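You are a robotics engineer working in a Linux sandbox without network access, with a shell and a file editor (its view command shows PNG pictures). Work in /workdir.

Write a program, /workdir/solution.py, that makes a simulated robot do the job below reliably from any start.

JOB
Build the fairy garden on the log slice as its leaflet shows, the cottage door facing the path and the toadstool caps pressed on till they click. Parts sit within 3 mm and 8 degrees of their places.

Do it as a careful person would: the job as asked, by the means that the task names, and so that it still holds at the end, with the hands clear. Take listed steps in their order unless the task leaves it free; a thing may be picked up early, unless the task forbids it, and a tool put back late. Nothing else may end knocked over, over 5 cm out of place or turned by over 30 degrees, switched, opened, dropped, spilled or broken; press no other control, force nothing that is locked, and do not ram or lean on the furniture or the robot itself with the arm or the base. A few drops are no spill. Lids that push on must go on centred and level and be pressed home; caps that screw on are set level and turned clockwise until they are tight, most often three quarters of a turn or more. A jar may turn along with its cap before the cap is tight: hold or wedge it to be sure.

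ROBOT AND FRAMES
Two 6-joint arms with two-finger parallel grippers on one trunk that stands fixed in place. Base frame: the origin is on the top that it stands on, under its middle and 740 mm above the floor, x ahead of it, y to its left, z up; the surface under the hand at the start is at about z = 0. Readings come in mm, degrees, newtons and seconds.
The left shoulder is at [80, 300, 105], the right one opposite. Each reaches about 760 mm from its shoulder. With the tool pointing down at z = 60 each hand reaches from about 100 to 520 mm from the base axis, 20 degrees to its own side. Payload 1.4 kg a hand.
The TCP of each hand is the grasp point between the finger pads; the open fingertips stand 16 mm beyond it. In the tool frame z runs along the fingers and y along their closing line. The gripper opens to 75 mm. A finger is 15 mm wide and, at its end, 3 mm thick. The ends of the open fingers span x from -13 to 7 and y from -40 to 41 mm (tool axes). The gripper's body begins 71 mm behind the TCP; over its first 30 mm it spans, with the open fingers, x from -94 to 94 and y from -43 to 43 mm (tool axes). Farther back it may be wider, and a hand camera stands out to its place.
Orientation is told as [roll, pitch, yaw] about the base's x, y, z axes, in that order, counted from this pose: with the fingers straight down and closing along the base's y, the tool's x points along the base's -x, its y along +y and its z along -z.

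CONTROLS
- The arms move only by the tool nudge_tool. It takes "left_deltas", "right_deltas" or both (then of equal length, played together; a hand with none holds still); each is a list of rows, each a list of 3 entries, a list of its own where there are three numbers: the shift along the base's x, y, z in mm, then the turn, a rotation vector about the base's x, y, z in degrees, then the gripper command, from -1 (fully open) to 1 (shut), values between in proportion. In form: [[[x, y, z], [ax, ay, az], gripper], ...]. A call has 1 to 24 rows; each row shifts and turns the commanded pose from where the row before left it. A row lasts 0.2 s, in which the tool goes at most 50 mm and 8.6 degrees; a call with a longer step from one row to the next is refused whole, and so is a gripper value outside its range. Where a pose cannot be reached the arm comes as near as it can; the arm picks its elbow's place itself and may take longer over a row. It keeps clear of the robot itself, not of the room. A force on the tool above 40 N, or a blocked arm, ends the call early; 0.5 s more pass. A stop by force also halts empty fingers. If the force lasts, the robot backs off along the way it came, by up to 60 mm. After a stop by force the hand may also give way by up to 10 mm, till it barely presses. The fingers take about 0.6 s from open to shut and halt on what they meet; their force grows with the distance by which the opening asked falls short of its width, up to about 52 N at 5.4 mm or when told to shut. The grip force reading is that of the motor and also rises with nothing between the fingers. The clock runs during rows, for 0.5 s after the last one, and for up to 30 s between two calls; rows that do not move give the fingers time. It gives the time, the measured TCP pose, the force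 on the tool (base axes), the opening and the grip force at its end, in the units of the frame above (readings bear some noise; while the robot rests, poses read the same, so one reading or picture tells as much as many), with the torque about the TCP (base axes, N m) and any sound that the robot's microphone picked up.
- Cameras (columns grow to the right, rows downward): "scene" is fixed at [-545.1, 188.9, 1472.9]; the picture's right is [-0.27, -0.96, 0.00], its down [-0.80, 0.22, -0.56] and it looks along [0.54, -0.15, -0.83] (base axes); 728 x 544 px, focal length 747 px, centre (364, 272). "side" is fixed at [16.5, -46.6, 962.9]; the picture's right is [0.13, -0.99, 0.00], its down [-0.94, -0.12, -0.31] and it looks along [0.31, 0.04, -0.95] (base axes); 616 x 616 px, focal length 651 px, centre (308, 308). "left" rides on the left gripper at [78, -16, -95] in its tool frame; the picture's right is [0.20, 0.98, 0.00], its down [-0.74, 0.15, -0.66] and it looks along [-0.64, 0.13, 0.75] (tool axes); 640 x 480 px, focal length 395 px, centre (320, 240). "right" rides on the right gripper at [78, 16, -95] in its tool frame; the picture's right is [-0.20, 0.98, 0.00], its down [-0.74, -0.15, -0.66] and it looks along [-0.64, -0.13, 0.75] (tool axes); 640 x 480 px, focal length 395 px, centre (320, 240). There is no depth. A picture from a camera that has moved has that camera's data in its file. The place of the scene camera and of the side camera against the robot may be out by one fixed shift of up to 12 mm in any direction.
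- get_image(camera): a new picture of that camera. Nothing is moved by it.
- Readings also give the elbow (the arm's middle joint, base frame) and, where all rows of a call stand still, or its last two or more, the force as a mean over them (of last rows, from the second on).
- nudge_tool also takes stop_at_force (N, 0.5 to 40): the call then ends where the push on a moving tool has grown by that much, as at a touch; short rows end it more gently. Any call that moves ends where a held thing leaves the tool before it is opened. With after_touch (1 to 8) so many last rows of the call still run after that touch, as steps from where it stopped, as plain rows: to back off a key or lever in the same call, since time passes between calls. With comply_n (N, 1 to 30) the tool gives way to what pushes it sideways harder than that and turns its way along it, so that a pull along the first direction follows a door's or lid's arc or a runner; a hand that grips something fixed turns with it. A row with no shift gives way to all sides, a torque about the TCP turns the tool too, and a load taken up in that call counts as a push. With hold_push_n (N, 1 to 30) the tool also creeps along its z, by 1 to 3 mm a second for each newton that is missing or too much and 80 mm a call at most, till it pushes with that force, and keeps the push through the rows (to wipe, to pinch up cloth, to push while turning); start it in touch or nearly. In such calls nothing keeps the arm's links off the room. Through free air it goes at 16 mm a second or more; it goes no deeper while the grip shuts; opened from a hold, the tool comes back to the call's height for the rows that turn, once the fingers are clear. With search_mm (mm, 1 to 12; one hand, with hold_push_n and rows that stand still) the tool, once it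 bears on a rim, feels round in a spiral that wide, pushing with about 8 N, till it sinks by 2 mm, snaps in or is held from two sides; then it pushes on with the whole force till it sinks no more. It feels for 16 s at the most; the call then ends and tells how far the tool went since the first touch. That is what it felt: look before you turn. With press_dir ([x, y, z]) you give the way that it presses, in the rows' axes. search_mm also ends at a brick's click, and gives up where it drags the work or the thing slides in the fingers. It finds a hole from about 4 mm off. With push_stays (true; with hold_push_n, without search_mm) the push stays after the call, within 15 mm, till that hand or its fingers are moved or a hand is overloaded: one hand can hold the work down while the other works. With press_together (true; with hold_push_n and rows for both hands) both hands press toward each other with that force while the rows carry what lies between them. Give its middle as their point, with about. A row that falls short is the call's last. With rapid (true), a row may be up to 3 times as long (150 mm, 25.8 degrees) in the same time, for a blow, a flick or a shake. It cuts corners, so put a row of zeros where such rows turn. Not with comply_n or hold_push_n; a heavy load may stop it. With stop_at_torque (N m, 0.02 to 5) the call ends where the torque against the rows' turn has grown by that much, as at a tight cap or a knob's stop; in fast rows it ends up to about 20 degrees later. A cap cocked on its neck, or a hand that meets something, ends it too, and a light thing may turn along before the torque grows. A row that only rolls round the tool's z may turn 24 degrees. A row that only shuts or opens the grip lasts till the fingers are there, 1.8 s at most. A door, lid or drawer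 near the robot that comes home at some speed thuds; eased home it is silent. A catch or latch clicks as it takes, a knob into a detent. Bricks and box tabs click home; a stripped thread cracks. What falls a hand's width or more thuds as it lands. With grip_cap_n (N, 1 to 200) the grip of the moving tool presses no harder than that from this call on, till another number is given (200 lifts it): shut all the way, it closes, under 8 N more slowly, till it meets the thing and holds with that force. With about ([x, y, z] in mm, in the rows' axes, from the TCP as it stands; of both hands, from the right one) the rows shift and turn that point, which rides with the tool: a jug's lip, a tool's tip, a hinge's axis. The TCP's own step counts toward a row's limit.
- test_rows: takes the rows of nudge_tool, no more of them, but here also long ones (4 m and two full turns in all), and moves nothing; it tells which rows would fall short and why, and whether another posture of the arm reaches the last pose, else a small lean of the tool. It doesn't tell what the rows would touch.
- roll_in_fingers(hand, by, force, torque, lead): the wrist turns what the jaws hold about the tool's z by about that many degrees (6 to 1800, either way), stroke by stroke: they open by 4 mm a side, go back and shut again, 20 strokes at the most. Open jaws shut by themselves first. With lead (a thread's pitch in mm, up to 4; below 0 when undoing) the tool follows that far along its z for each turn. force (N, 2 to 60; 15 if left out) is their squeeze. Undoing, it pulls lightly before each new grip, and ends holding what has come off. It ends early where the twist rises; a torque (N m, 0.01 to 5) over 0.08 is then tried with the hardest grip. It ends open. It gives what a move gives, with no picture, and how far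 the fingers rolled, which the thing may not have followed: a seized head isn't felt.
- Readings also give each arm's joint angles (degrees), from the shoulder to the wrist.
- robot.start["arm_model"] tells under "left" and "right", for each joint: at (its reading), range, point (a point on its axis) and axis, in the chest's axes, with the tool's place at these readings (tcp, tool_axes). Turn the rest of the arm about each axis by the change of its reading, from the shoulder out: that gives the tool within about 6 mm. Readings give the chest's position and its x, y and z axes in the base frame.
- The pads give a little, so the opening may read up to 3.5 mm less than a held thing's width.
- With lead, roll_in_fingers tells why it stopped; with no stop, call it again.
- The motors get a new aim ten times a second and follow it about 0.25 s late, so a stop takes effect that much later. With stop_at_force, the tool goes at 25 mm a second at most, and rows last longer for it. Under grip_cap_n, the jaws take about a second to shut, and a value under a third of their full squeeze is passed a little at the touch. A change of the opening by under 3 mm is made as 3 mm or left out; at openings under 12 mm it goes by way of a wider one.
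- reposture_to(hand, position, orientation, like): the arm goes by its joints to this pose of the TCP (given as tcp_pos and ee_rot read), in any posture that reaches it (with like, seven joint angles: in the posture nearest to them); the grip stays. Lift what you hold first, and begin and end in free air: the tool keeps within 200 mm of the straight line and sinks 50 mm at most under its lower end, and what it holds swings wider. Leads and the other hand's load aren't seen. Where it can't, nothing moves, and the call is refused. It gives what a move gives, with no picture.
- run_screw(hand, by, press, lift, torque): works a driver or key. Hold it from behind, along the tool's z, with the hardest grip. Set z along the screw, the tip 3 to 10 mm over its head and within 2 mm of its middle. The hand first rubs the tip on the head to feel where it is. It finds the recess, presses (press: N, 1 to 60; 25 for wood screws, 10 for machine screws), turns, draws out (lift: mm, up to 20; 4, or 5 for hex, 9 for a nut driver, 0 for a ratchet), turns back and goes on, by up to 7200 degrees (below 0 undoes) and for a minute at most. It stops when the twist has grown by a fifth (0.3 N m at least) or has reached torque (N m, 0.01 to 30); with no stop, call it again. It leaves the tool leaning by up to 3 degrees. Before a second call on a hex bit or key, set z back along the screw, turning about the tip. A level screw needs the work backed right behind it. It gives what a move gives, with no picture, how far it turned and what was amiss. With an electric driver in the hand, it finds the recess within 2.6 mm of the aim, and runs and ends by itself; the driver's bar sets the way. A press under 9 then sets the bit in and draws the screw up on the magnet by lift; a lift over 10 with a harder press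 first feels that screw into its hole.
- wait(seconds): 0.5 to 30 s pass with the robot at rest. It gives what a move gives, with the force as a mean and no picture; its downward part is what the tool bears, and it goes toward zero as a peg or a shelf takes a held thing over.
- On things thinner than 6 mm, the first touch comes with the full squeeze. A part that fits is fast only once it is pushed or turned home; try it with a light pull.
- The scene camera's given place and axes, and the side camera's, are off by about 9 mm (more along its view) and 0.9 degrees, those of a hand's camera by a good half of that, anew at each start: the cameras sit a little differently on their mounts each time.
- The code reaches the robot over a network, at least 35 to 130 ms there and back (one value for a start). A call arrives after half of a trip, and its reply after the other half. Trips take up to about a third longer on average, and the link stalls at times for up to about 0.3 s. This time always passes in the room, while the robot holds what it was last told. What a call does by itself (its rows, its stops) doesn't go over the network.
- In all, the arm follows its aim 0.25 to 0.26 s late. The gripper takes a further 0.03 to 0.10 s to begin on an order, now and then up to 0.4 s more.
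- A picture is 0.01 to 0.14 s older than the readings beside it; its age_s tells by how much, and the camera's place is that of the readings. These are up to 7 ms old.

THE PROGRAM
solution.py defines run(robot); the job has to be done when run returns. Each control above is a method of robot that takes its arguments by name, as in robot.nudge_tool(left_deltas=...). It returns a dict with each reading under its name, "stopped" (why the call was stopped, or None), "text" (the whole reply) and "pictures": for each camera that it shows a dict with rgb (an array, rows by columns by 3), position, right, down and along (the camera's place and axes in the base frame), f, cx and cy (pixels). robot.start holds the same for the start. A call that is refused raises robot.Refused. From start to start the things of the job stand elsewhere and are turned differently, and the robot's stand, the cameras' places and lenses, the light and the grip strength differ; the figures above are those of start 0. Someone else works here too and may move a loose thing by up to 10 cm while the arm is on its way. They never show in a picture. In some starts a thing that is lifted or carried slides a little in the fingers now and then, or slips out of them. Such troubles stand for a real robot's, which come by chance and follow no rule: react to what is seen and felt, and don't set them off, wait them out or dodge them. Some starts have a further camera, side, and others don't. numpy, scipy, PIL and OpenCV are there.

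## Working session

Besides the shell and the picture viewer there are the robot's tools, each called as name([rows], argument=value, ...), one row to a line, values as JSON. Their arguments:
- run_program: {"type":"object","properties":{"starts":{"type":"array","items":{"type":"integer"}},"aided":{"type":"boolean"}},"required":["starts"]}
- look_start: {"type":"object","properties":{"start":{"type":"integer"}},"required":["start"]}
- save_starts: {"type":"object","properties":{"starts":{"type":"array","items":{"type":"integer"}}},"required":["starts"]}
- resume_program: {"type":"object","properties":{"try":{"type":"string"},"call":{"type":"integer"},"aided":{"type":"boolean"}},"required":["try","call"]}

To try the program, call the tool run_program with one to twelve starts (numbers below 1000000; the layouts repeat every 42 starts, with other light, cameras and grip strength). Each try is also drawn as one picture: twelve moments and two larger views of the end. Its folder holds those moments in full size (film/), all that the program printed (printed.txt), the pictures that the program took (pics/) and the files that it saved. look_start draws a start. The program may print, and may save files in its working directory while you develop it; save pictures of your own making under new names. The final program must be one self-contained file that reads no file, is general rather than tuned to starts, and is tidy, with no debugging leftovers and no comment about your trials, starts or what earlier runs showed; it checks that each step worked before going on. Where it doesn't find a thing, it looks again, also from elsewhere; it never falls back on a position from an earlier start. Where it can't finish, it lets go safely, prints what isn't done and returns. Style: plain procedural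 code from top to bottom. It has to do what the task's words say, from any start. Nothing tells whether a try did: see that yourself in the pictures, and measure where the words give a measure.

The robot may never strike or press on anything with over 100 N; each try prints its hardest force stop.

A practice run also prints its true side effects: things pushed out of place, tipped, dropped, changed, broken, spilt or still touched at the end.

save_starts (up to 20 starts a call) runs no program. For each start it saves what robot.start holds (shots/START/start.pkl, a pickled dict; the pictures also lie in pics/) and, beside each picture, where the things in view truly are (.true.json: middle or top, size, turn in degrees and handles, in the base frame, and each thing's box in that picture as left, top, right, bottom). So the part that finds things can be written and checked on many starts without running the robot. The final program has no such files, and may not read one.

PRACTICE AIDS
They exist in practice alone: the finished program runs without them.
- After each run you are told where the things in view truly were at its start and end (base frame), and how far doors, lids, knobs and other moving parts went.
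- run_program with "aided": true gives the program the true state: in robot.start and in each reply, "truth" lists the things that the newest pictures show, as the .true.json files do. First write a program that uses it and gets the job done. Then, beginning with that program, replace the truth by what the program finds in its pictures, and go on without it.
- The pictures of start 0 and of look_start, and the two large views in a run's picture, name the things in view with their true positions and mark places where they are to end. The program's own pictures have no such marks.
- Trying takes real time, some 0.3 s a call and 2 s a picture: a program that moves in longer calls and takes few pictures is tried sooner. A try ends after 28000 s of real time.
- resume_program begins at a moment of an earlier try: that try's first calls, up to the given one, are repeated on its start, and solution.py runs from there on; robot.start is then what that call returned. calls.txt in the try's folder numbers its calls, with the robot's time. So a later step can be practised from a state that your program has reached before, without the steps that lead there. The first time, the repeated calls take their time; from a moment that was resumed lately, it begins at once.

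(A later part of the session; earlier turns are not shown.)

```bash
cd /workdir && ls && cat build.sh && wc -l src/*.py && cat src/p1.py
```

```text
__pycache__
a.log
b.log
base.py
build.sh
cal1.pkl
cal1.py
cal2.pkl
cal2.py
cal3.pkl
cal3.py
cal4.py
cal5.pkl
cal5.py
cf.py
col1.py
colfit.py
data.py
dbg.py
dl.py
e1.py
e2.py
e3.py
e4.py
e5.py
e6.py
ed.py
fing1.py
fing2.pkl
fing2.py
fitfk.py
fitshape.py
fv.py
grid.py
hand.py
lag.py
mock.py
mock2.py
mont.py
off.py
off2.py
old
pics
ps.log
rect.py
redo.py
rp.py
runs
shots
show.py
shp.py
solution.py
src
src_ctx3
src_ctx4
src_ctx5
src_ctx6
src_ctx7
st.py
start0
stiff.py
survey.py
survey.txt
sv.py
sweep.py
t.py
t1.py
t2.py
t3.py
t4.py
t5.py
t6.py
t7.py
t8.py
t9.py
tr.py
v
#!/bin/bash
cd /workdir/src; cat p1.py p1b.py p2.py p3.py p4.py p5.py p6.py p7.py p8.py dev.py > ../solution.py; python -m py_compile ../solution.py && wc -l ../solution.py
    54 src/dev.py
   193 src/p1.py
    44 src/p1b.py
   168 src/p2.py
    47 src/p2a.py
   127 src/p3.py
    73 src/p3a.py
    33 src/p4.py
   449 src/p5.py
   380 src/p6.py
   213 src/p7.py
   232 src/p8.py
    28 src/sv_only.py
    23 src/x1.py
    24 src/x2.py
  2088 total
"""Builds the fairy garden on the log slice.

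The hand cameras do all the seeing. Every thing is modelled as a few coloured convex pieces, and its pose comes
from fitting the model's edges to a picture. The same fits calibrate the arms, whose readings are some degrees off.
Poses are 4 x 4 matrices in the base frame; lengths are in mm and angles in degrees.
"""
import collections
import contextlib
import functools

import cv2
import numpy as np
from scipy.ndimage import binary_erosion
from scipy.sparse.csgraph import dijkstra
from scipy.spatial import ConvexHull, cKDTree
from scipy.spatial.transform import Rotation

HANDS = ("left", "right")
OTHER = {"left": "right", "right": "left"}
SIDE = {"left": 1, "right": -1}
X, Y, Z = np.eye(3)
DOWN = np.diag([-1.0, 1, -1, 1])


class Setback(Exception):
    """A step that didn't work out."""


# ---------------------------------------------------------------- poses

def frame(turn=(0, 0, 0), shift=(0, 0, 0)):
    """The pose (or stack of poses) with this rotation vector and origin."""
    turn, shift = np.broadcast_arrays(np.radians(turn), np.asarray(shift, float))
    angle = np.linalg.norm(turn, axis=-1)[..., None, None] + 1e-12
    cross = np.zeros(turn.shape + (3,))
    cross[..., [2, 0, 1], [1, 2, 0]] = turn
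    cross[..., [1, 2, 0], [2, 0, 1]] = -turn
    cross /= angle
    pose = np.zeros(turn.shape[:-1] + (4, 4))
    pose[..., :3, :3] = np.eye(3) + np.sin(angle) * cross + (1 - np.cos(angle)) * cross @ cross
    pose[..., :3, 3] = shift
    pose[..., 3, 3] = 1
    return pose


def turned(axis, angle):
    return frame(np.multiply.outer(angle, axis))


def shifted(shift):
    return frame(shift=shift)


def inverse(pose):
    return np.linalg.inv(pose)


def twist(pose):
    """Rotation vector and origin of a pose, as six numbers."""
    turn = Rotation.from_matrix(pose[..., :3, :3].reshape(-1, 3, 3)).as_rotvec(degrees=True)
    return np.concatenate([turn.reshape(pose.shape[:-2] + (3,)), pose[..., :3, 3]], -1)


def adjoint(pose):
    """The matrix that carries a small twist out of the pose's frame."""
    matrix = np.zeros(pose.shape[:-2] + (6, 6))
    matrix[..., :3, :3] = matrix[..., 3:, 3:] = pose[..., :3, :3]
    matrix[..., 3:, :3] = np.radians(np.cross(pose[..., :3, 3:], pose[..., :3, :3], axis=-2))
    return matrix


def carry(pose, points):
    """Points given in the pose's frame, in the frame that the pose is given in."""
    return np.asarray(points, float) @ np.swapaxes(pose[..., :3, :3], -1, -2) + pose[..., None, :3, 3]


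def length(vectors):
    return np.linalg.norm(vectors, axis=-1)


def unit(vectors):
    return vectors / (length(vectors)[..., None] + 1e-12)


def angle_between(first, second):
    return np.degrees(np.arccos(np.clip((unit(first) * unit(second)).sum(-1), -1, 1)))


def grid(*axes):
    """Every combination of the values along the axes, one to a row."""
    return np.stack(np.meshgrid(*axes, indexing="ij"), -1).reshape(-1, len(axes)).astype(float)


# ---------------------------------------------------------------- the arms' kinematics

JOINT_LOW = np.array([-148, -88, 20, -88, 2, -118.0])
JOINT_HIGH = np.array([173, 118, 175, 88, 178, 118.0])
JOINT_ZERO = np.array([0, 0, 0, 0, 90, 0.0])
JOINT_AXES = {hand: np.array([-side * Z, Y, Y, Y, -side * X, -side * Z]) for hand, side in SIDE.items()}
SHOULDER = {hand: np.array([60, 300.0 * side, 105]) for hand, side in SIDE.items()}
LINKS = {hand: np.array([SHOULDER[hand], 20 * X, 264 * Z, (-60, 0, 245), 74.5 * Z, (0, 0, 0)]) for hand in HANDS}
WRIST_TO_TCP = shifted((44, 0, 166))
CAMERA_MOUNT = {"left": frame((-34.37, -27.96, 74.69), (78, -16, -95)),
                "right": frame((-29.51, -36.25, 96.81), (78, 16, -95))}
LINK_MASSES = np.array([0, 1.2, 1.0, 0.45, 0.4, 0.7])
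LINK_MIDDLES = np.array([(0, 0, 0), (0, 0, 132), (-30, 0, 122), (0, 0, 37), (0, 0, 30), (9, 0, 81.0)])

# What the readings leave out: joint offsets, joint sag per N m, the foot's turn and shift, the camera mount's.
OFFSETS, SAG, FOOT, MOUNT = (slice(start, start + 6) for start in (0, 6, 12, 18))
USUAL_ERRORS = np.array([0, 0, 0, 0, 0, 0, 0, 0.04, 0.015, 0.42, 0.95, 0, 0, -0.8, 0, 0, 0, 0, 0, 0, 0, 0, 0, 0])
NO_ERRORS = np.zeros(24)
ERROR_SPREAD = np.array([0.7, 0.7, 0.7, 2.5, 2, 3, 0.01, 0.02, 0.02, 0.2, 0.35, 0.01,
                         0.4, 0.6, 0.3, 6, 6, 3, 0.15, 0.15, 0.15, 0.25, 0.25, 0.35])


def link_poses(hand, joints):
    """The poses of the six links, for one set of joint angles or a stack of them."""
    steps = frame((np.asarray(joints) - JOINT_ZERO)[..., None] * JOINT_AXES[hand], LINKS[hand])
    for index in range(1, 6):
        steps[..., index, :, :] = steps[..., index - 1, :, :] @ steps[..., index, :, :]
    return steps


def read_tool(hand, joints):
    """The tool pose that the robot reads at these joint angles."""
    return link_poses(hand, joints)[..., 5, :, :] @ WRIST_TO_TCP


def solve_joints(hand, tool):
    """The joint angles at which the robot reads this tool pose; NaN where it is too far away."""
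    side = SIDE[hand]
    wrist = (tool @ inverse(WRIST_TO_TCP))[..., :3, 3] - SHOULDER[hand]
    azimuth = np.degrees(np.arctan2(wrist[..., 1], wrist[..., 0]))
    local = turned(Z, -azimuth) @ tool
    pitch = np.arctan2(local[..., 0, 2], local[..., 2, 2]) % (2 * np.pi)
    swing = -np.degrees(np.arcsin(np.clip(local[..., 1, 2], -1, 1)))
    rest = turned(X, -swing) @ turned(Y, -np.degrees(pitch)) @ local
    roll = np.degrees(np.arctan2(rest[..., 1, 0], rest[..., 0, 0]))
    out = length(wrist[..., :2]) - 20 - 74.5 * np.sin(pitch)
    up = wrist[..., 2] - 74.5 * np.cos(pitch)
    upper, fore = 264.0, np.hypot(60, 245)
    cosine = (out ** 2 + up ** 2 - upper ** 2 - fore ** 2) / (2 * upper * fore)
    bend = np.where(abs(cosine) < 0.995, np.arccos(np.clip(cosine, -1, 1)), np.nan)
    shoulder = np.arctan2(out, up) - np.arctan2(fore * np.sin(bend), upper + fore * cosine)
    elbow = bend + np.arctan2(60, 245)
    shoulder, elbow, pitch = np.degrees([shoulder, elbow, pitch])
    return np.stack([-side * azimuth, shoulder, elbow, pitch - shoulder - elbow, 90 - side * swing, -side * roll], -1)


def joint_errors(hand, joints, errors):
    """How far the joints truly stand from their readings: offsets, and sag under the arm's weight."""
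    links = link_poses(hand, joints)
    turns, origins = links[..., :3, :3], links[..., :3, 3]
    axes = (turns @ JOINT_AXES[hand][..., None])[..., 0]
    moments = ((turns @ LINK_MIDDLES[..., None])[..., 0] + origins) * LINK_MASSES[:, None]
    beyond = np.triu(np.ones((6, 6)))
    lever = beyond @ moments - (beyond @ LINK_MASSES)[:, None] * origins
    torques = 0.00981 * (axes[..., 1] * lever[..., 0] - axes[..., 0] * lever[..., 1])
    return errors[OFFSETS] + errors[SAG] * torques


def foot_error(hand, errors):
    foot = shifted(SHOULDER[hand] * (1, 1, 0))
    return foot @ frame(errors[FOOT][:3], errors[FOOT][3:]) @ inverse(foot)


def true_links(hand, joints, errors):
    return foot_error(hand, errors) @ link_poses(hand, joints + joint_errors(hand, joints, errors))


def true_tool(hand, joints, errors):
    return true_links(hand, joints, errors)[..., 5, :, :] @ WRIST_TO_TCP


def true_mount(hand, errors):
    return CAMERA_MOUNT[hand] @ frame(errors[MOUNT][:3], errors[MOUNT][3:])


def true_camera(hand, joints, errors):
    return true_tool(hand, joints, errors) @ true_mount(hand, errors)


def joints_for(hand, tool, errors):
    """The joint readings at which the tool truly has this pose."""
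    true = solve_joints(hand, inverse(foot_error(hand, errors)) @ tool)
    first = true - joint_errors(hand, true, errors)
    return true - joint_errors(hand, first, errors)


def joint_room(joints):
    """Degrees left to the nearest joint limit; far below zero where there is no solution."""
    return np.nan_to_num(np.minimum(joints - JOINT_LOW, JOINT_HIGH - joints), nan=-1e3).min(-1)
```

```bash
cd /workdir && cat src/p6.py
```

```text
# ---------------------------------------------------------------- moving

PARK = np.array([-20, -35, 95, 80, 90, 0.0])
JOINT_LEVERS = np.array([7, 7, 6, 4.5, 3.5, 2])
FOOT_ZONES = ((54, 116, 57), (57, 57, 140))
SPHERE = np.unique(unit(grid(*[(-3, -1, 1, 3)] * 3)).round(6), axis=0)


def nudge(job, hand, steps):
    """Plays steps of the tool, each a turn and a shift in the base's axes."""
    grip = float(np.clip(1 - job["asked opening"][hand] / 37.5, -1, 1))
    rows = [[step[3:].tolist(), step[:3].tolist(), grip] for step in np.asarray(steps, float)]
    try:
        reply = job["robot"].nudge_tool(**{hand + "_deltas": rows})
    except job["robot"].Refused as refusal:
        raise Setback(f"a move was refused: {refusal}")
    take_in(job, reply)
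    if reply["stopped"] or any("out of reach" in key for key in reply):
        raise Setback(f"a move of the {hand} hand ended early: {reply['stopped'] or 'out of reach'}")


def set_opening(job, hand, opening):
    job["asked opening"][hand] = opening
    nudge(job, hand, np.zeros((4, 6)))


def steps_through(hand, joints):
    tools = read_tool(hand, joints)
    return np.c_[twist(tools[1:] @ inverse(tools[:-1]))[:, :3], np.diff(tools[:, :3, 3], axis=0)]


def eased(rows):
    """The shares of a way that are covered after each row, starting and ending gently."""
    return (1 - np.cos(np.linspace(0, np.pi, int(rows) + 3))) / 2


def glide(job, hand, goal):
    """Moves along a straight line of the joints."""
    start = joints_now(job, hand)
    steps = steps_through(hand, np.linspace(start, goal, 31))
    rows = 48 * max(length(steps[:, :3]).max() / 8.2, length(steps[:, 3:]).max() / 45)
    legs = int(rows / 22) + 1
    for leg in range(legs):
        nudge(job, hand, steps_through(hand, start + np.outer((leg + eased(rows / legs)) / legs, goal - start)))


def move_tool(job, hand, tool):
    """Moves the tool slowly along a short, straight line."""
    goal = joints_for(hand, tool, job["errors"][hand])
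    if joint_room(goal) < 0:
        raise Setback(f"a pose is out of the {hand} arm's reach")
    step = steps_through(hand, np.array([joints_now(job, hand), goal]))[0]
    nudge(job, hand, np.outer(np.diff(eased(length(step * (3, 3, 3, 1, 1, 1)) / 7)), step))


def shell_of(balls):
    return (balls[:, None, :3] + balls[:, None, 3:] * SPHERE).reshape(-1, 3)


def obstacles_for(job, but=None):
    """A tree of points on everything that stands on the table."""
    skins = [carry(thing["pose"], SHAPES[thing["kind"]]["skin"]) for thing in job["things"] if thing is not but]
    return cKDTree(np.concatenate([shell_of(MAST_BALLS[:9]), job["clutter"], *skins]), balanced_tree=False)


@functools.cache
def rest_of_robot(hand):
    """A tree of points on the mast and on the other arm, parked."""
    centres, radii = arm_balls(OTHER[hand], PARK, NO_ERRORS, hand_balls(OTHER[hand], 75)[::2])
    return cKDTree(shell_of(np.concatenate([np.c_[centres, radii][:-2], MAST_BALLS])))


def gaps_to(tree, centres, radii):
    """How far balls stay from the points of a tree, up to 45 mm."""
    gaps = np.empty(centres.shape[:-1])
    for chosen in (radii < 15, radii >= 15):
        gaps[..., chosen] = tree.query(centres[..., chosen, :], distance_upper_bound=45 + radii[chosen].max(initial=0))[0]
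    return np.minimum(gaps - radii, 45)


def gaps_to_robot(hand, joints, in_hand):
    """How far the arm's balls stay from where the robot, going by its readings, won't let them go."""
    centres, radii = arm_balls(hand, joints, NO_ERRORS, in_hand)
    count = len(in_hand)
    radii[:count] -= 6 * (in_hand[:, 0] > 60)
    gaps = gaps_to(rest_of_robot(hand), centres, radii)
    x, y, z = np.moveaxis(abs(centres[..., :count, :]) - SHOULDER["left"] * (0, 1, 0), -1, 0)
    zones = [np.maximum(np.hypot(centres[..., :count, 0] - SHOULDER["left"][0], y * depth / width) - depth, z - top)
             for depth, width, top in FOOT_ZONES]
    upper_arm = (length(centres[..., :count, None, :] - centres[..., None, -9:-3, :]) - radii[-9:-3]).min(-1)
    gaps[..., :count] = np.minimum(gaps[..., :count], np.min([upper_arm, *zones], 0) - radii[:count])
    return gaps


def gaps_to_things(job, hand, joints, in_hand, obstacles):
    """The arm's balls, and how far each surely stays from the table and the obstacles."""
    centres, radii = arm_balls(hand, joints, job["errors"][hand], in_hand)
    doubts = np.append(0.03 * np.hypot(in_hand[:, 0], in_hand[:, 2] - FINGERTIP), np.full(len(radii) - len(in_hand), 8))
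    return centres, radii, np.minimum(centres[..., 2] + 2 - radii, gaps_to(obstacles, centres, radii)) - doubts


def gaps_of(job, hand, joints, in_hand, obstacles):
    """The centres of the arm's balls, and how far each stays from everything."""
    centres, _, gaps = gaps_to_things(job, hand, joints, in_hand, obstacles)
    return centres[..., :-3, :], np.minimum(gaps, gaps_to_robot(hand, joints, in_hand))[..., :-3]


def balls_in_hand(job, hand):
    """The balls of the hand as it is now, with those of its load."""
    balls = hand_balls(hand, opening_now(job, hand))
    if job["load"] and job["load"]["hand"] == hand:
        skin = SHAPES[job["load"]["kind"]]["skin"]
        points = carry(job["load"]["pose"], skin[::len(skin) // 40])
        balls = np.concatenate([balls, np.c_[points, np.full(len(points), 4)]])
    return balls


def robot_allows(job, hand, path):
    """Asks the robot whether it can follow this path of the joints without meeting itself."""
    count = 24 // (len(path) - 1)
    joints = [path[:1]] + [np.linspace(first, second, count + 1)[1:] for first, second in zip(path, path[1:])]
    rows = [[step[3:].tolist(), step[:3].tolist(), -1] for step in steps_through(hand, np.concatenate(joints))]
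    try:
        text = job["robot"].test_rows(**{hand + "_deltas": rows})["text"]
    except job["robot"].Refused:
        return False
    if "fall short" in text: say("veto", hand, path, text)
    return "fall short" not in text


def way_points(job, hand, ends):
    """Postures that a path may pass through: the two ends, raised and folded versions of them, and mixtures."""
    raised = solve_joints(hand, shifted(np.outer((25, 55, 100), Z))[:, None] @ read_tool(hand, ends)).reshape(-1, 6)
    folded = np.where([0, 1, 1, 1, 1, 0], PARK, ends)
    stops = np.concatenate([ends, raised, np.linspace(ends, folded, 5)[1:].reshape(-1, 6)])
    stops = stops[np.append([True, True], joint_room(stops[2:]) > 3)]
    pairs = stops[job["random"].integers(len(stops), size=(2, 60))]
    mixed = pairs[0] + job["random"].random((60, 6)) * (pairs[1] - pairs[0]) + job["random"].normal(0, 6, (60, 6))
    return np.concatenate([stops, mixed[joint_room(mixed) > 3]])


def find_path(job, hand, goal, clearance):
    """The shortest path through way points that keeps so many mm clear, or at least gains room from its ends on."""
    obstacles, in_hand = obstacles_for(job), balls_in_hand(job, hand)
    stops = way_points(job, hand, np.array([joints_now(job, hand), goal]))
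    end_centres, end_gaps = gaps_of(job, hand, stops[:2], in_hand, obstacles)

    def free(joints):
        centres, gaps = gaps_of(job, hand, joints, in_hand, obstacles)
        needed = (end_gaps[:, None] - 2 + clearance / 130 * length(centres - end_centres[:, None])).min(0)
        floor = min(end_centres[..., 2].min() - 3, 80)
        return (gaps > np.minimum(needed, clearance)).all(1) & (centres[..., 2].min(1) > floor)

    @functools.cache
    def leg_free(first, second):
        line = np.linspace(stops[first], stops[second], int(spans[first, second] / 12) + 4)
        return free(line[2::4]).all() and free(line).all()

    stops = stops[free(stops)]
    spans = length((stops[:, None] - stops) * JOINT_LEVERS)
    costs = spans + 250
    for _ in range(200):
        before = dijkstra(costs, indices=0, return_predecessors=True)[1]
        route = [1]
        while route[0] > 0:
            route.insert(0, before[route[0]])
        if route[0] < 0:
            return None
        legs = list(zip(route, route[1:]))
        blocked = next((leg for leg in legs if not leg_free(*leg)), None) or next(
            (leg for count, leg in enumerate(legs, 2) if not robot_allows(job, hand, stops[route[:count]])), None)
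        if not blocked:
            return stops[route[1:]]
        costs[blocked] = costs[blocked[::-1]] = np.inf
    return None


def travel(job, hand, goal):
    """Takes an arm round all obstacles to a posture, after parking the other arm."""
    for arm, posture in ((OTHER[hand], PARK), (hand, goal)):
        if abs(joints_now(job, arm) - posture).max() > (8 if arm != hand else 0.5):
            paths = (find_path(job, arm, posture, clearance) for clearance in (20, 14, 9, 5))
            path = next((path for path in paths if path is not None), None)
            if path is None:
                raise Setback(f"the {arm} arm found no free way")
            say("travel", arm, path.round())
            for stop in path:
                glide(job, arm, stop)


def look_at(job, hands, point, distance, side=Z):
    """Takes a view of a point from a new posture, at about this distance and from about this side, if it can."""
    angles = job["random"].uniform((-180, -40, -45), (180, 40, 45), (1500, 3)).T
    ranges = distance * job["random"].uniform(0.85, 1.25, 1500)
    spots = carry(CAMERA_MOUNT["left"], np.outer(ranges, (0, -0.28, 0.96))) * (1, 0, 1)
    tools = frame(np.outer(angles[0], Z), point) @ turned(X, angles[1]) @ turned(Y, angles[2]) @ DOWN @ shifted(-spots)
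    options, obstacles = [], obstacles_for(job)
    for hand in hands:
        joints = joints_for(hand, tools, job["errors"][hand])
        able = joint_room(joints) > 6
        joints, eyes = joints[able], (tools[able] @ CAMERA_MOUNT[hand])[:, :3, 3]
        earlier = np.array([PARK] + [view["joints"] for view in job["views"] if view["hand"] == hand])
        costs = angle_between(eyes - point, side) / 25 + length((joints - joints_now(job, hand)) * JOINT_LEVERS) / 500
        costs += 4 * np.exp(-length((joints[:, None] - earlier) * JOINT_LEVERS).min(1) / 200)
        order = np.argsort(costs)[:150]
        gaps = gaps_of(job, hand, joints[order], balls_in_hand(job, hand), obstacles)[1].min(1)
        sight_lines = point + unit(eyes[order] - point) * np.linspace(60, 0.8 * distance, 8)[:, None, None]
        for tree, margin in ((obstacles, 12), (rest_of_robot(hand), 30)):
            costs[order] += 3 * (tree.query(sight_lines, distance_upper_bound=margin)[0] < margin).any(0)
        options += [(costs[index], hand, joints[index]) for index in order[gaps > 21]]
    if options:
        _, hand, joints = min(options, key=lambda option: option[0])
        travel(job, hand, joints)
        look(job, hand)


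# ---------------------------------------------------------------- choosing grasps

# The grips of each kind: height on its axis, turn of the closing line, width, how far the fingertips go beyond that
# point, and the cost of a grip that is less sure.
GRIPS = {"cottage": [(height, turn * Z, width, bite, cost) for turn, width in ((0, 44), (90, 50), (180, 44), (270, 50))
                     for height, bite, cost in ((49, 12, 0), (54, 3, 1.5))],
         "roof": [(23, 0 * Z, 54.6, 12, 0), (12, 90 * Z, 66.8, 3, 1), (29, 0 * Z, 54.6, 3, 1.5)],
         "pot": [(28, 0 * Z, 16.5, 12, 0), (31, 0 * Z, 17, 3, 1.5)],
         "stem": [(30, 0 * Z, 16, 12, 0), (35, 0 * Z, 15, 3, 1.5), (18, 0 * Z, 16.5, 12, 2),
                  (23.5, 90 * X, 47, 12, 2), (23.5, -90 * X, 47, 12, 2)],
         "cap": [(6.5, 0 * Z, 32, 4.5, 0)], "lantern": [(68, 0 * Z, 15.5, 12, 0)],
         "fence": [(33, 90 * Z, 52, 12, 0), (36, 0 * Z, 6.8, 12, 0)],
         "arch": [(53, 90 * Z, 52, 12, 0), (76, 0 * Z, 10, 7, 0)]}
FINGERTIP = 16
HOVER = 42


def turns_of(kind, pose):
    """The poses in which a thing looks the same as in this one."""
    return pose @ turned(Z, np.arange(0, 360, KINDS[kind][1]))


def best_tool(job, hand, tools, opening, obstacles, slack=0):
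    """The best of these tool poses to come down to and to leave upward again, after its cost."""
    tools = tools[(tools[:, 2, 2] < -0.35) & (abs(tools[:, 2, 1]) < (0.45 if opening else 1))]
    joints = joints_for(hand, shifted(np.outer((0, 14, HOVER), Z))[:, None] @ tools, job["errors"][hand])
    room = joint_room(joints).min(0)
    able = (room > 2) & (np.ptp(joints, axis=0).max(1) < 35)
    if not able.any():
        return np.inf, None
    tools, joints, in_hand = tools[able], joints[:, able], hand_balls(hand, opening)
    _, radii, gaps = gaps_to_things(job, hand, joints, in_hand, obstacles)
    gaps, radii = gaps.min(0)[:, :-3], radii[:-3].clip(max=25)
    own_gaps = gaps_to_robot(hand, joints, in_hand)[..., :-3].min((0, 2))
    costs = np.exp(1 - gaps / (0.7 + radii / 6)) @ radii / 12 + 5 * np.exp(-own_gaps / 5)
    costs += 2 * np.exp(-room[able] / 8) + (tools[:, 2, 1] / (0.3 if opening else 0.6)) ** 2
    costs[(gaps.min(1) < -slack) | (own_gaps < -4 - slack)] = np.inf
    sight_lines = carry(tools, np.linspace((3, 0, 16), CAMERA_MOUNT[hand][:3, 3], 12))
    costs += 2 * (obstacles.query(sight_lines[:, 2:], distance_upper_bound=6)[0] < 6).any(1)
    for shunned in job["shunned"][hand]:
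        costs += 5 * np.exp(-length(joints[0] - shunned) / 20)
    return costs.min(), tools[costs.argmin()]


def holds_for(kind, poses):
    """Tool poses in a thing's frame that come from above at all these poses of it, the cheapest first.

    In a tight spot the fingers may meet a thing askew; it then rights itself between them as they shut."""
    holds = []
    for height, turn, width, deepest, doubt in GRIPS[kind]:
        grip = frame(turn, height * Z)
        leaning = grip @ turned(Y, np.arange(-180, 180, 3.0) if turn[0] == 0 else [0]) @ DOWN
        costs, bites = np.full(len(leaning), 1.0 * doubt), np.full(len(leaning), 1.0 * deepest)
        for pose in poses:
            tools = turns_of(kind, pose)[:, None] @ leaning
            tools = tools[tools[..., 2, 2].argmin(0), range(len(leaning))]
            leans = np.degrees(np.arctan2(-tools[:, 2, 0], -tools[:, 2, 2]))
            costs += np.where((abs(leans) < 67) & (abs(tools[:, 2, 1]) < 0.2), ((leans - 7) / 35) ** 2, np.inf)
            above = tools[:, 2, 3] - carry(pose, SHAPES[kind]["corners"])[:, 2].min()
            bites = np.minimum(bites, (above - 0.8 - 7 * abs(tools[:, 2, 0])) / np.maximum(-tools[:, 2, 2], 0.1))
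        for skew in (0, -11, 11, -22, 22) if kind in ("cottage", "pot", "stem") and turn[0] == 0 else (0,):
            holds += [{"cost": cost + (deepest - bite) / 8 + abs(skew) ** 0.3, "width": width,
                       "hold": hold @ shifted((bite - FINGERTIP) * Z), "skew": grip @ turned(X, skew) @ inverse(grip),
                       "opening": min(width + 8 + deepest / 2 + abs(skew) / 7, 75)}
                      for cost, bite, hold in list(zip(costs, bites, leaning))[::2 if skew else 1] if cost < np.inf]
    return sorted(holds, key=lambda hold: hold["cost"])


def plan_grasp(job, thing, start, goal, known, ceiling=np.inf):
    """The cheapest grasp with which one hand could take a thing from start to goal; none unless under the ceiling."""
    kind, best, obstacles = thing["kind"], {"cost": ceiling}, obstacles_for(job, thing)
    for hold in holds_for(kind, (start, goal)):
        for hand in HANDS:
            cost, tools = hold["cost"], []
            for pose, tool in ((start, hold["skew"] @ hold["hold"]), (goal, hold["hold"])):
                if cost < best["cost"] - 0.3:
                    key = hand, (pose @ tool).tobytes(), hold["opening"]
                    if key not in known:
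                        known[key] = best_tool(job, hand, turns_of(kind, pose) @ tool, hold["opening"], obstacles)
                    cost, tools = cost + known[key][0], tools + [known[key][1]]
            if len(tools) == 2 and cost < best["cost"]:
                best = {**hold, "cost": cost, "hand": hand, "tool": tools[0], "goal": goal}
    return best


def free_spots(job, thing, goal, count):
    """Bare places on the table with room around them, handy for the arms that are nearest to the thing and goal."""
    cells = job["bare cells"]
    room = obstacles_for(job, thing).query(cells + 20 * Z, distance_upper_bound=130)[0]
    costs = np.where(room > 55, job["random"].normal(0, 15, len(cells)) - 2 * np.minimum(room, 130), np.inf)
    for pose in (thing["pose"], goal):
        shoulder = min(SHOULDER.values(), key=lambda shoulder: length(shoulder - pose[:3, 3]))
        costs += np.maximum(abs(length((cells - shoulder)[:, :2]) - 330), 50)
    for _ in range(count):
        spot = cells[costs.argmin()]
        costs[length(cells - spot) < 110] = np.inf
        yield spot


def stops_for(job, thing, goal):
    """Poses in which a thing can be set down to be gripped anew: on the table, or in a free slot of its holder."""
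    kind, start = thing["kind"], thing["pose"]
    slots = [place_on(holder, *slot) for holder in things_of(job, "fence holder")
             for slot in SOCKETS["fence holder"].get(kind, [])]
    stops = [slot for slot in slots if vacant(job, kind, slot)]
    for spot in free_spots(job, thing, goal, 3):
        rests = rest_poses(kind, spot, 45)
        stops += [rest for rest in rests if rest[2, 2] > 0.99 and start[2, 2] > -0.5] or rests
        stops += [rest for rest in rests if start[2, 2] < 0.9 and abs(rest[2, 2]) < 0.2
                  and abs(rest[2, :3] @ start[2, :3]) > 0.9]
    return stops


def plan_move(job, thing, goal):
    """A grasp that takes a thing to the goal or, where that is awkward, to a stop from which it goes better."""
    known = {}
    best = plan_grasp(job, thing, thing["pose"], goal, known)
    total = best["cost"] - 3
    for stop in stops_for(job, thing, goal) if total > 1.5 else []:
        second = plan_grasp(job, thing, stop, goal, known, total - 1)
        if "hand" in second:
            first = plan_grasp(job, thing, thing["pose"], stop, known, total - second["cost"])
            if "hand" in first:
                best, total = first, first["cost"] + second["cost"] - 1
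    return best


def tools_behind(thing, heading, height):
    """Poses of the shut fingers at all leans, with their tips at this height and just short of a thing."""
    leans, turns, backs = grid(range(-20, 65, 4), (90, -90), range(10, 70, 2)).T
    tips = frame(np.outer(leans, Y), height * Z - np.outer(backs, X)) @ turned(Z, turns) @ DOWN
    tools = frame(heading * Z, middle_of(thing) * (1, 1, 0)) @ tips @ shifted(-FINGERTIP * Z)
    tools, finger = tools.reshape(-1, 30, 4, 4), hand_balls("left", 0)[:2 * len(FINGER_BALLS)]
    skin = cKDTree(carry(thing["pose"], SHAPES[thing["kind"]]["skin"]))
    clear = gaps_to(skin, carry(tools, finger[:, :3]), finger[:, 3]).min(-1) > 6 - height / 2.5
    return tools[range(len(tools)), clear.argmax(1)][clear.any(1)]


def plan_shove(job, thing):
    """A hand, a pose of its shut fingers behind a thing and a stroke that pushes the thing to a handier place.

    Far out, the fingers lie too flat to get down behind it, and they rake it in by its top."""
    middle, obstacles = middle_of(thing) * (1, 1, 0), obstacles_for(job, thing)
    skin, options = carry(thing["pose"], SHAPES[thing["kind"]]["skin"][::5]), []
    for heading, way, share in grid(range(0, 360, 6), (40, 80), (0.3, 0.55, 0.8)):
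        stroke = way * turned(Z, heading)[:3, 0] - 5 * (share - 0.3) * Z
        gaps = obstacles.query(skin + np.linspace(0 * stroke, stroke, 9)[:, None], distance_upper_bound=50)[0].min(1)
        if gaps.min() >= min(gaps[0] - 1, 10) and length(job["bare cells"] - middle - stroke).min() < 30:
            costs = {hand: abs(length((middle + stroke - SHOULDER[hand])[:2]) - 330) / 4 for hand in HANDS}
            hand, height = min(costs, key=costs.get), max(4, share * min(skin[:, 2].max(), 19))
            options.append((costs[hand] - min(gaps[-1], 50) / 10 + 10 * share, hand, heading, height, stroke))
    best, plan = np.inf, None
    for cost, hand, heading, height, stroke in sorted(options, key=lambda option: option[0])[:150]:
        tools = tools_behind(thing, heading, height) if cost < best else []
        effort, tool = best_tool(job, hand, tools, 0, obstacles) if len(tools) else (np.inf, None)
        for part in (0.5, 1) if cost + effort < best else ():
            effort += best_tool(job, hand, shifted([part * stroke]) @ tool, 0, obstacles)[0]
        if cost + effort < best:
            best, plan = cost + effort, (hand, tool, stroke)
    if not plan:
        raise Setback(f"the {thing['kind']} can neither be gripped nor pushed where it is")
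    return plan
```

```bash
cd /workdir && cat src/p7.py
```

```text
# ---------------------------------------------------------------- handling

# How deep each kind goes into its seat, and the thing that the seat is measured from.
ENTRIES = {"cottage": (10, "slice"), "roof": (8, "cottage"), "pot": (10, "roof"), "stem": (11, "slice"),
           "cap": (8, "slice"), "lantern": (11, "slice"), "fence": (11, "slice"), "arch": (11, "slice")}
# Where to feel for a seat, in mm along and across the line of sight.
TRIES = ((0, 0), (0, 0), (1.4, 0), (-1.4, 0), (0, 1.2), (0, -1.2))
# Degrees that the joints give to a N m.
JOINT_GIVE = np.array([0.72, 0.72, 0.72, 5.7, 5.7, 5.7])


def observe(job, view, thing, trusted=False):
    """The pose at which a view shows a thing at rest.

    If the thing is hidden, or trusted and merely hard to make out, the things round it stand in for it."""
    fit = sight(job, view, thing)
    say("observe", thing["kind"], fit["quality"], fit["edges"], fit["share"], fit["count"], fit.get("change"))
    if borne_out(fit):
        add_sighting(job, view, thing, fit)
        return view["camera"] @ fit["pose"]
    if fit["share"] * fit["count"] > 12 and not trusted:
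        raise Setback(f"the {thing['kind']} isn't where it was")
    seen = []
    for other in job["things"]:
        if 0 < length(middle_of(other) - middle_of(thing)) < 150 and view_worth(view, other["kind"], other["pose"]):
            fit = sight(job, view, other)
            if borne_out(fit):
                add_sighting(job, view, other, fit)
                seen.append((other, fit))
    shifts = [fit["count"] * (middle_of({**other, "pose": view["camera"] @ fit["pose"]}) - middle_of(other))
              for other, fit in seen]
    say("stand-ins", [(other["kind"], fit["count"], round(fit["quality"], 2), (s / fit["count"]).round(1).tolist()) for (other, fit), s in zip(seen, shifts)])
    return shifted(sum(shifts, np.zeros(3)) / (20 + sum(fit["count"] for _, fit in seen))) @ thing["pose"]


def follow_load(view, shape, pose, others, tool):
    """Finds the load's pose in a view, by its edges alone since the hand shades it. It may have slid or swung."""
    def refit(turn, slide, spread, reach, bonus):
        start = tool @ frame(turn * Y, slide * np.array([0.6, 0, 0.8])) @ inverse(tool) @ pose
        covariance = np.diag(spread * np.array([0.2, 1, 0.2, 1, 0.2, 1])) ** 2
        fit = fit_edges(view, shape, start, others, tool, covariance, start, reach)
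        return {**fit, "mark": fit["edges"] + bonus}

    fits = [refit(0, 0, 0.001, 2, 0.05), refit(0, 0, 1, 3.5, 0), refit(0, 0, 1.5, 8, -0.02)]
    if max(fit["edges"] for fit in fits) < 0.6:
        fits += [refit(turn, slide, 4, 8, -0.1) for turn, slide in grid((-14, 0, 14), (-4, 0, 4, 8))]
    say("follow", np.array([fit["edges"] for fit in fits]))
    return max(fits, key=lambda fit: fit["mark"])


def look_with_load(job):
    """A view from the hand with the load, in which the load's pose in the fingers is measured anew."""
    load = job["load"]
    hand, kind = load["hand"], load["kind"]
    view = take_view(job, hand)
    tool = inverse(true_mount(hand, job["errors"][hand]))
    others = scene_for(job, view, {"kind": kind, "pose": tool_now(job, hand) @ load["pose"]})
    others.append((solid(finger_pieces(view["opening"], 62)), tool))
    fit = follow_load(view, SHAPES[kind], tool @ load["pose"], others, tool)
    say("load", kind, fit["edges"], fit["count"], twist(inverse(tool) @ fit["pose"] @ inverse(load["pose"])), view["opening"])
    load["pose"] = inverse(tool) @ fit["pose"]
    return hide_robot(job, view)


def rise(job, hand):
    """Lifts the tool straight up to hovering height, or as far as the arm reaches."""
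    tools = shifted(np.outer(np.linspace(0, HOVER, 8), Z)) @ tool_now(job, hand)
    able = np.cumprod(joint_room(joints_for(hand, tools, job["errors"][hand])) > 0.5).sum()
    move_tool(job, hand, tools[max(able - 1, 0)])


def pick_up(job, thing, grasp):
    """Comes down round a thing, guided by the camera, grips it and lifts it."""
    hand, kind, width, opening = grasp["hand"], thing["kind"], grasp["width"], grasp["opening"]
    hold = inverse(thing["pose"]) @ grasp["tool"]
    set_opening(job, hand, opening)
    travel(job, hand, joints_for(hand, shifted(HOVER * Z) @ grasp["tool"], job["errors"][hand]))
    for height in (12, 0):
        pose = observe(job, look(job, hand), thing)
        move_tool(job, hand, shifted(height * Z) @ pose @ hold)
    held = inverse(tool_now(job, hand)) @ pose @ hold @ inverse(grasp["hold"])
    set_opening(job, hand, 0)
    say("gripped", kind, width, opening_now(job, hand), twist(held @ grasp["hold"]))
    if not width - 4.5 < opening_now(job, hand) < width + 3:
        set_opening(job, hand, opening)
        raise Setback(f"the fingers didn't shut on the {kind} as they should")
    forget(job, thing)
    job["load"] = {"hand": hand, "kind": kind, "opening": opening, "setbacks": 0,
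                   "pose": shifted(-carry(held, [SHAPES[kind]["middle"]])[0] * Y) @ held}
    rise(job, hand)
    look_with_load(job)


def shove(job, thing):
    """Pushes a thing over the table with the shut fingers, and finds it again."""
    hand, tool, stroke = plan_shove(job, thing)
    say("shove", hand, twist(tool), stroke)
    set_opening(job, hand, 0)
    travel(job, hand, joints_for(hand, shifted(HOVER * Z) @ tool, job["errors"][hand]))
    for height in (12, 0):
        shift = (observe(job, look(job, hand), thing) - thing["pose"])[:3, 3]
        move_tool(job, hand, shifted(shift + height * Z) @ tool)
    move_tool(job, hand, shifted(shift + stroke) @ tool)
    job["focus"] = middle_of(thing) + 0.8 * stroke
    forget(job, thing)
    move_tool(job, hand, shifted(shift + 0.9 * stroke + 6 * Z) @ tool)
    rise(job, hand)


def handiest(job, poses):
    """The best tool pose that gives the load one of these poses, after its cost."""
    load = job["load"]
    return best_tool(job, load["hand"], poses @ inverse(load["pose"]), load["opening"], obstacles_for(job), 2)


def hover_over(job, poses):
    """Carries the load to a place above the handiest of these poses, and gives that pose."""
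    load = job["load"]
    cost, tool = handiest(job, poses)
    if cost == np.inf:
        load["setbacks"] += 2
        raise Setback(f"the {load['kind']} can't be put there as it is held")
    job["focus"] = (tool @ load["pose"])[:3, 3]
    travel(job, load["hand"], joints_for(load["hand"], shifted(HOVER * Z) @ tool, job["errors"][load["hand"]]))
    return tool @ load["pose"]


def move_load(job, pose):
    move_tool(job, job["load"]["hand"], pose @ inverse(job["load"]["pose"]))


def load_misses(job, pose):
    """How far the corners of the load's foot are from where this pose has them."""
    corners = SHAPES[job["load"]["kind"]]["corners"]
    foot = corners[corners[:, 2] < 0.5]
    return carry(tool_now(job, job["load"]["hand"]) @ job["load"]["pose"], foot) - carry(pose, foot)


def let_go(job, pose):
    """Opens the fingers, leaves the load at this pose and checks that it has stayed there."""
    load, job["load"], job["views"] = job["load"], None, []
    thing = add_thing(job, load["kind"], pose, 1.5)
    set_opening(job, load["hand"], load["opening"])
    rise(job, load["hand"])
    observe(job, look(job, load["hand"]), thing)


def put_down(job, poses):
    """Sets the load down on the table, in the handiest of these poses."""
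    pose = hover_over(job, poses)
    look_with_load(job)
    move_load(job, shifted(6 * Z) @ pose)
    move_load(job, shifted(-1.5 * Z) @ pose)
    let_go(job, pose)


def press(job, most, clicks):
    """Pushes the load straight down, ever harder, till it clicks or with this many newtons, and lets off again.

    The arm is soft, so each joint is aimed as far on as it gives way to such a push."""
    hand = job["load"]["hand"]
    joints = joints_now(job, hand)
    links = link_poses(hand, joints)
    axes = (links[:, :3, :3] @ JOINT_AXES[hand][..., None])[..., 0]
    levers = (read_tool(hand, joints) @ job["load"]["pose"])[:3, 3] - links[:, :3, 3]
    give = (JOINT_GIVE + job["errors"][hand][SAG]) * (np.cross(axes, levers) @ -Z) / 1000
    steps, done = steps_through(hand, joints + np.outer(np.arange(0, 48.1, 1.5), give)), 0
    before = tool_now(job, hand)
    while done < most / 1.5 and job["clicks"] == clicks and length(job["reply"][hand + "_contact_force"]) < 33:
        nudge(job, hand, steps[done:done + 4])
        done += 4
        say("press", 1.5 * done, job["reply"][hand + "_contact_force"], twist(tool_now(job, hand) @ inverse(before))[:3], (tool_now(job, hand) - before)[:3, 3], joints_now(job, hand) - joints, give * 1.5 * done)
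    if done:
        nudge(job, hand, -steps[:done][::-1].reshape(-1, 2, 6).sum(1))


def insert(job, goal, base):
    """Lines the load up over its seat in the base by the camera, lowers it in and presses it home.

    Gives its pose there."""
    hand, kind, clicks = job["load"]["hand"], job["load"]["kind"], job["clicks"]
    depth = ENTRIES[kind][0]
    seat = inverse(base["pose"]) @ hover_over(job, turns_of(kind, goal))
    for tries, (along, across) in enumerate(TRIES):
        for number in range(6):
            view = look_with_load(job)
            goal = observe(job, view, base, tries + number > 0) @ seat
            way = unit((goal - view["camera"])[:3, 3] * (1, 1, 0))
            goal = shifted(along * way + across * np.cross(Z, way)) @ goal
            misses = load_misses(job, shifted((depth + 4) * Z) @ goal)
            say("line up", misses.mean(0), length(misses * (1, 1, 0.3)).max())
            if length(misses * (1, 1, 0.3)).max() < 0.6 + 0.15 * number:
                break
            move_load(job, shifted((depth + 4) * Z) @ goal)
        move_load(job, goal)
        say("lowered", load_misses(job, goal).mean(0), job["reply"][hand + "_contact_force"])
        press(job, 6, clicks)
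        say("pressed", load_misses(job, goal).mean(0), job["reply"][hand + "_contact_force"])
        if load_misses(job, goal)[:, 2].mean() < depth / 2:
            if kind == "cap":
                press(job, 48, clicks)
                if job["clicks"] > clicks:
                    return base["pose"] @ seat
            else:
                goal = observe(job, look_with_load(job), base, True) @ seat
                misses = load_misses(job, goal)
                say("seated", kind, misses.mean(0), misses.mean(0) @ way, misses[:, 2].max())
                if misses[:, 2].max() < 3:
                    return base["pose"] @ seat
        move_tool(job, hand, shifted((depth + 6) * Z) @ tool_now(job, hand))
    raise Setback(f"the {kind} didn't go into its seat")
```

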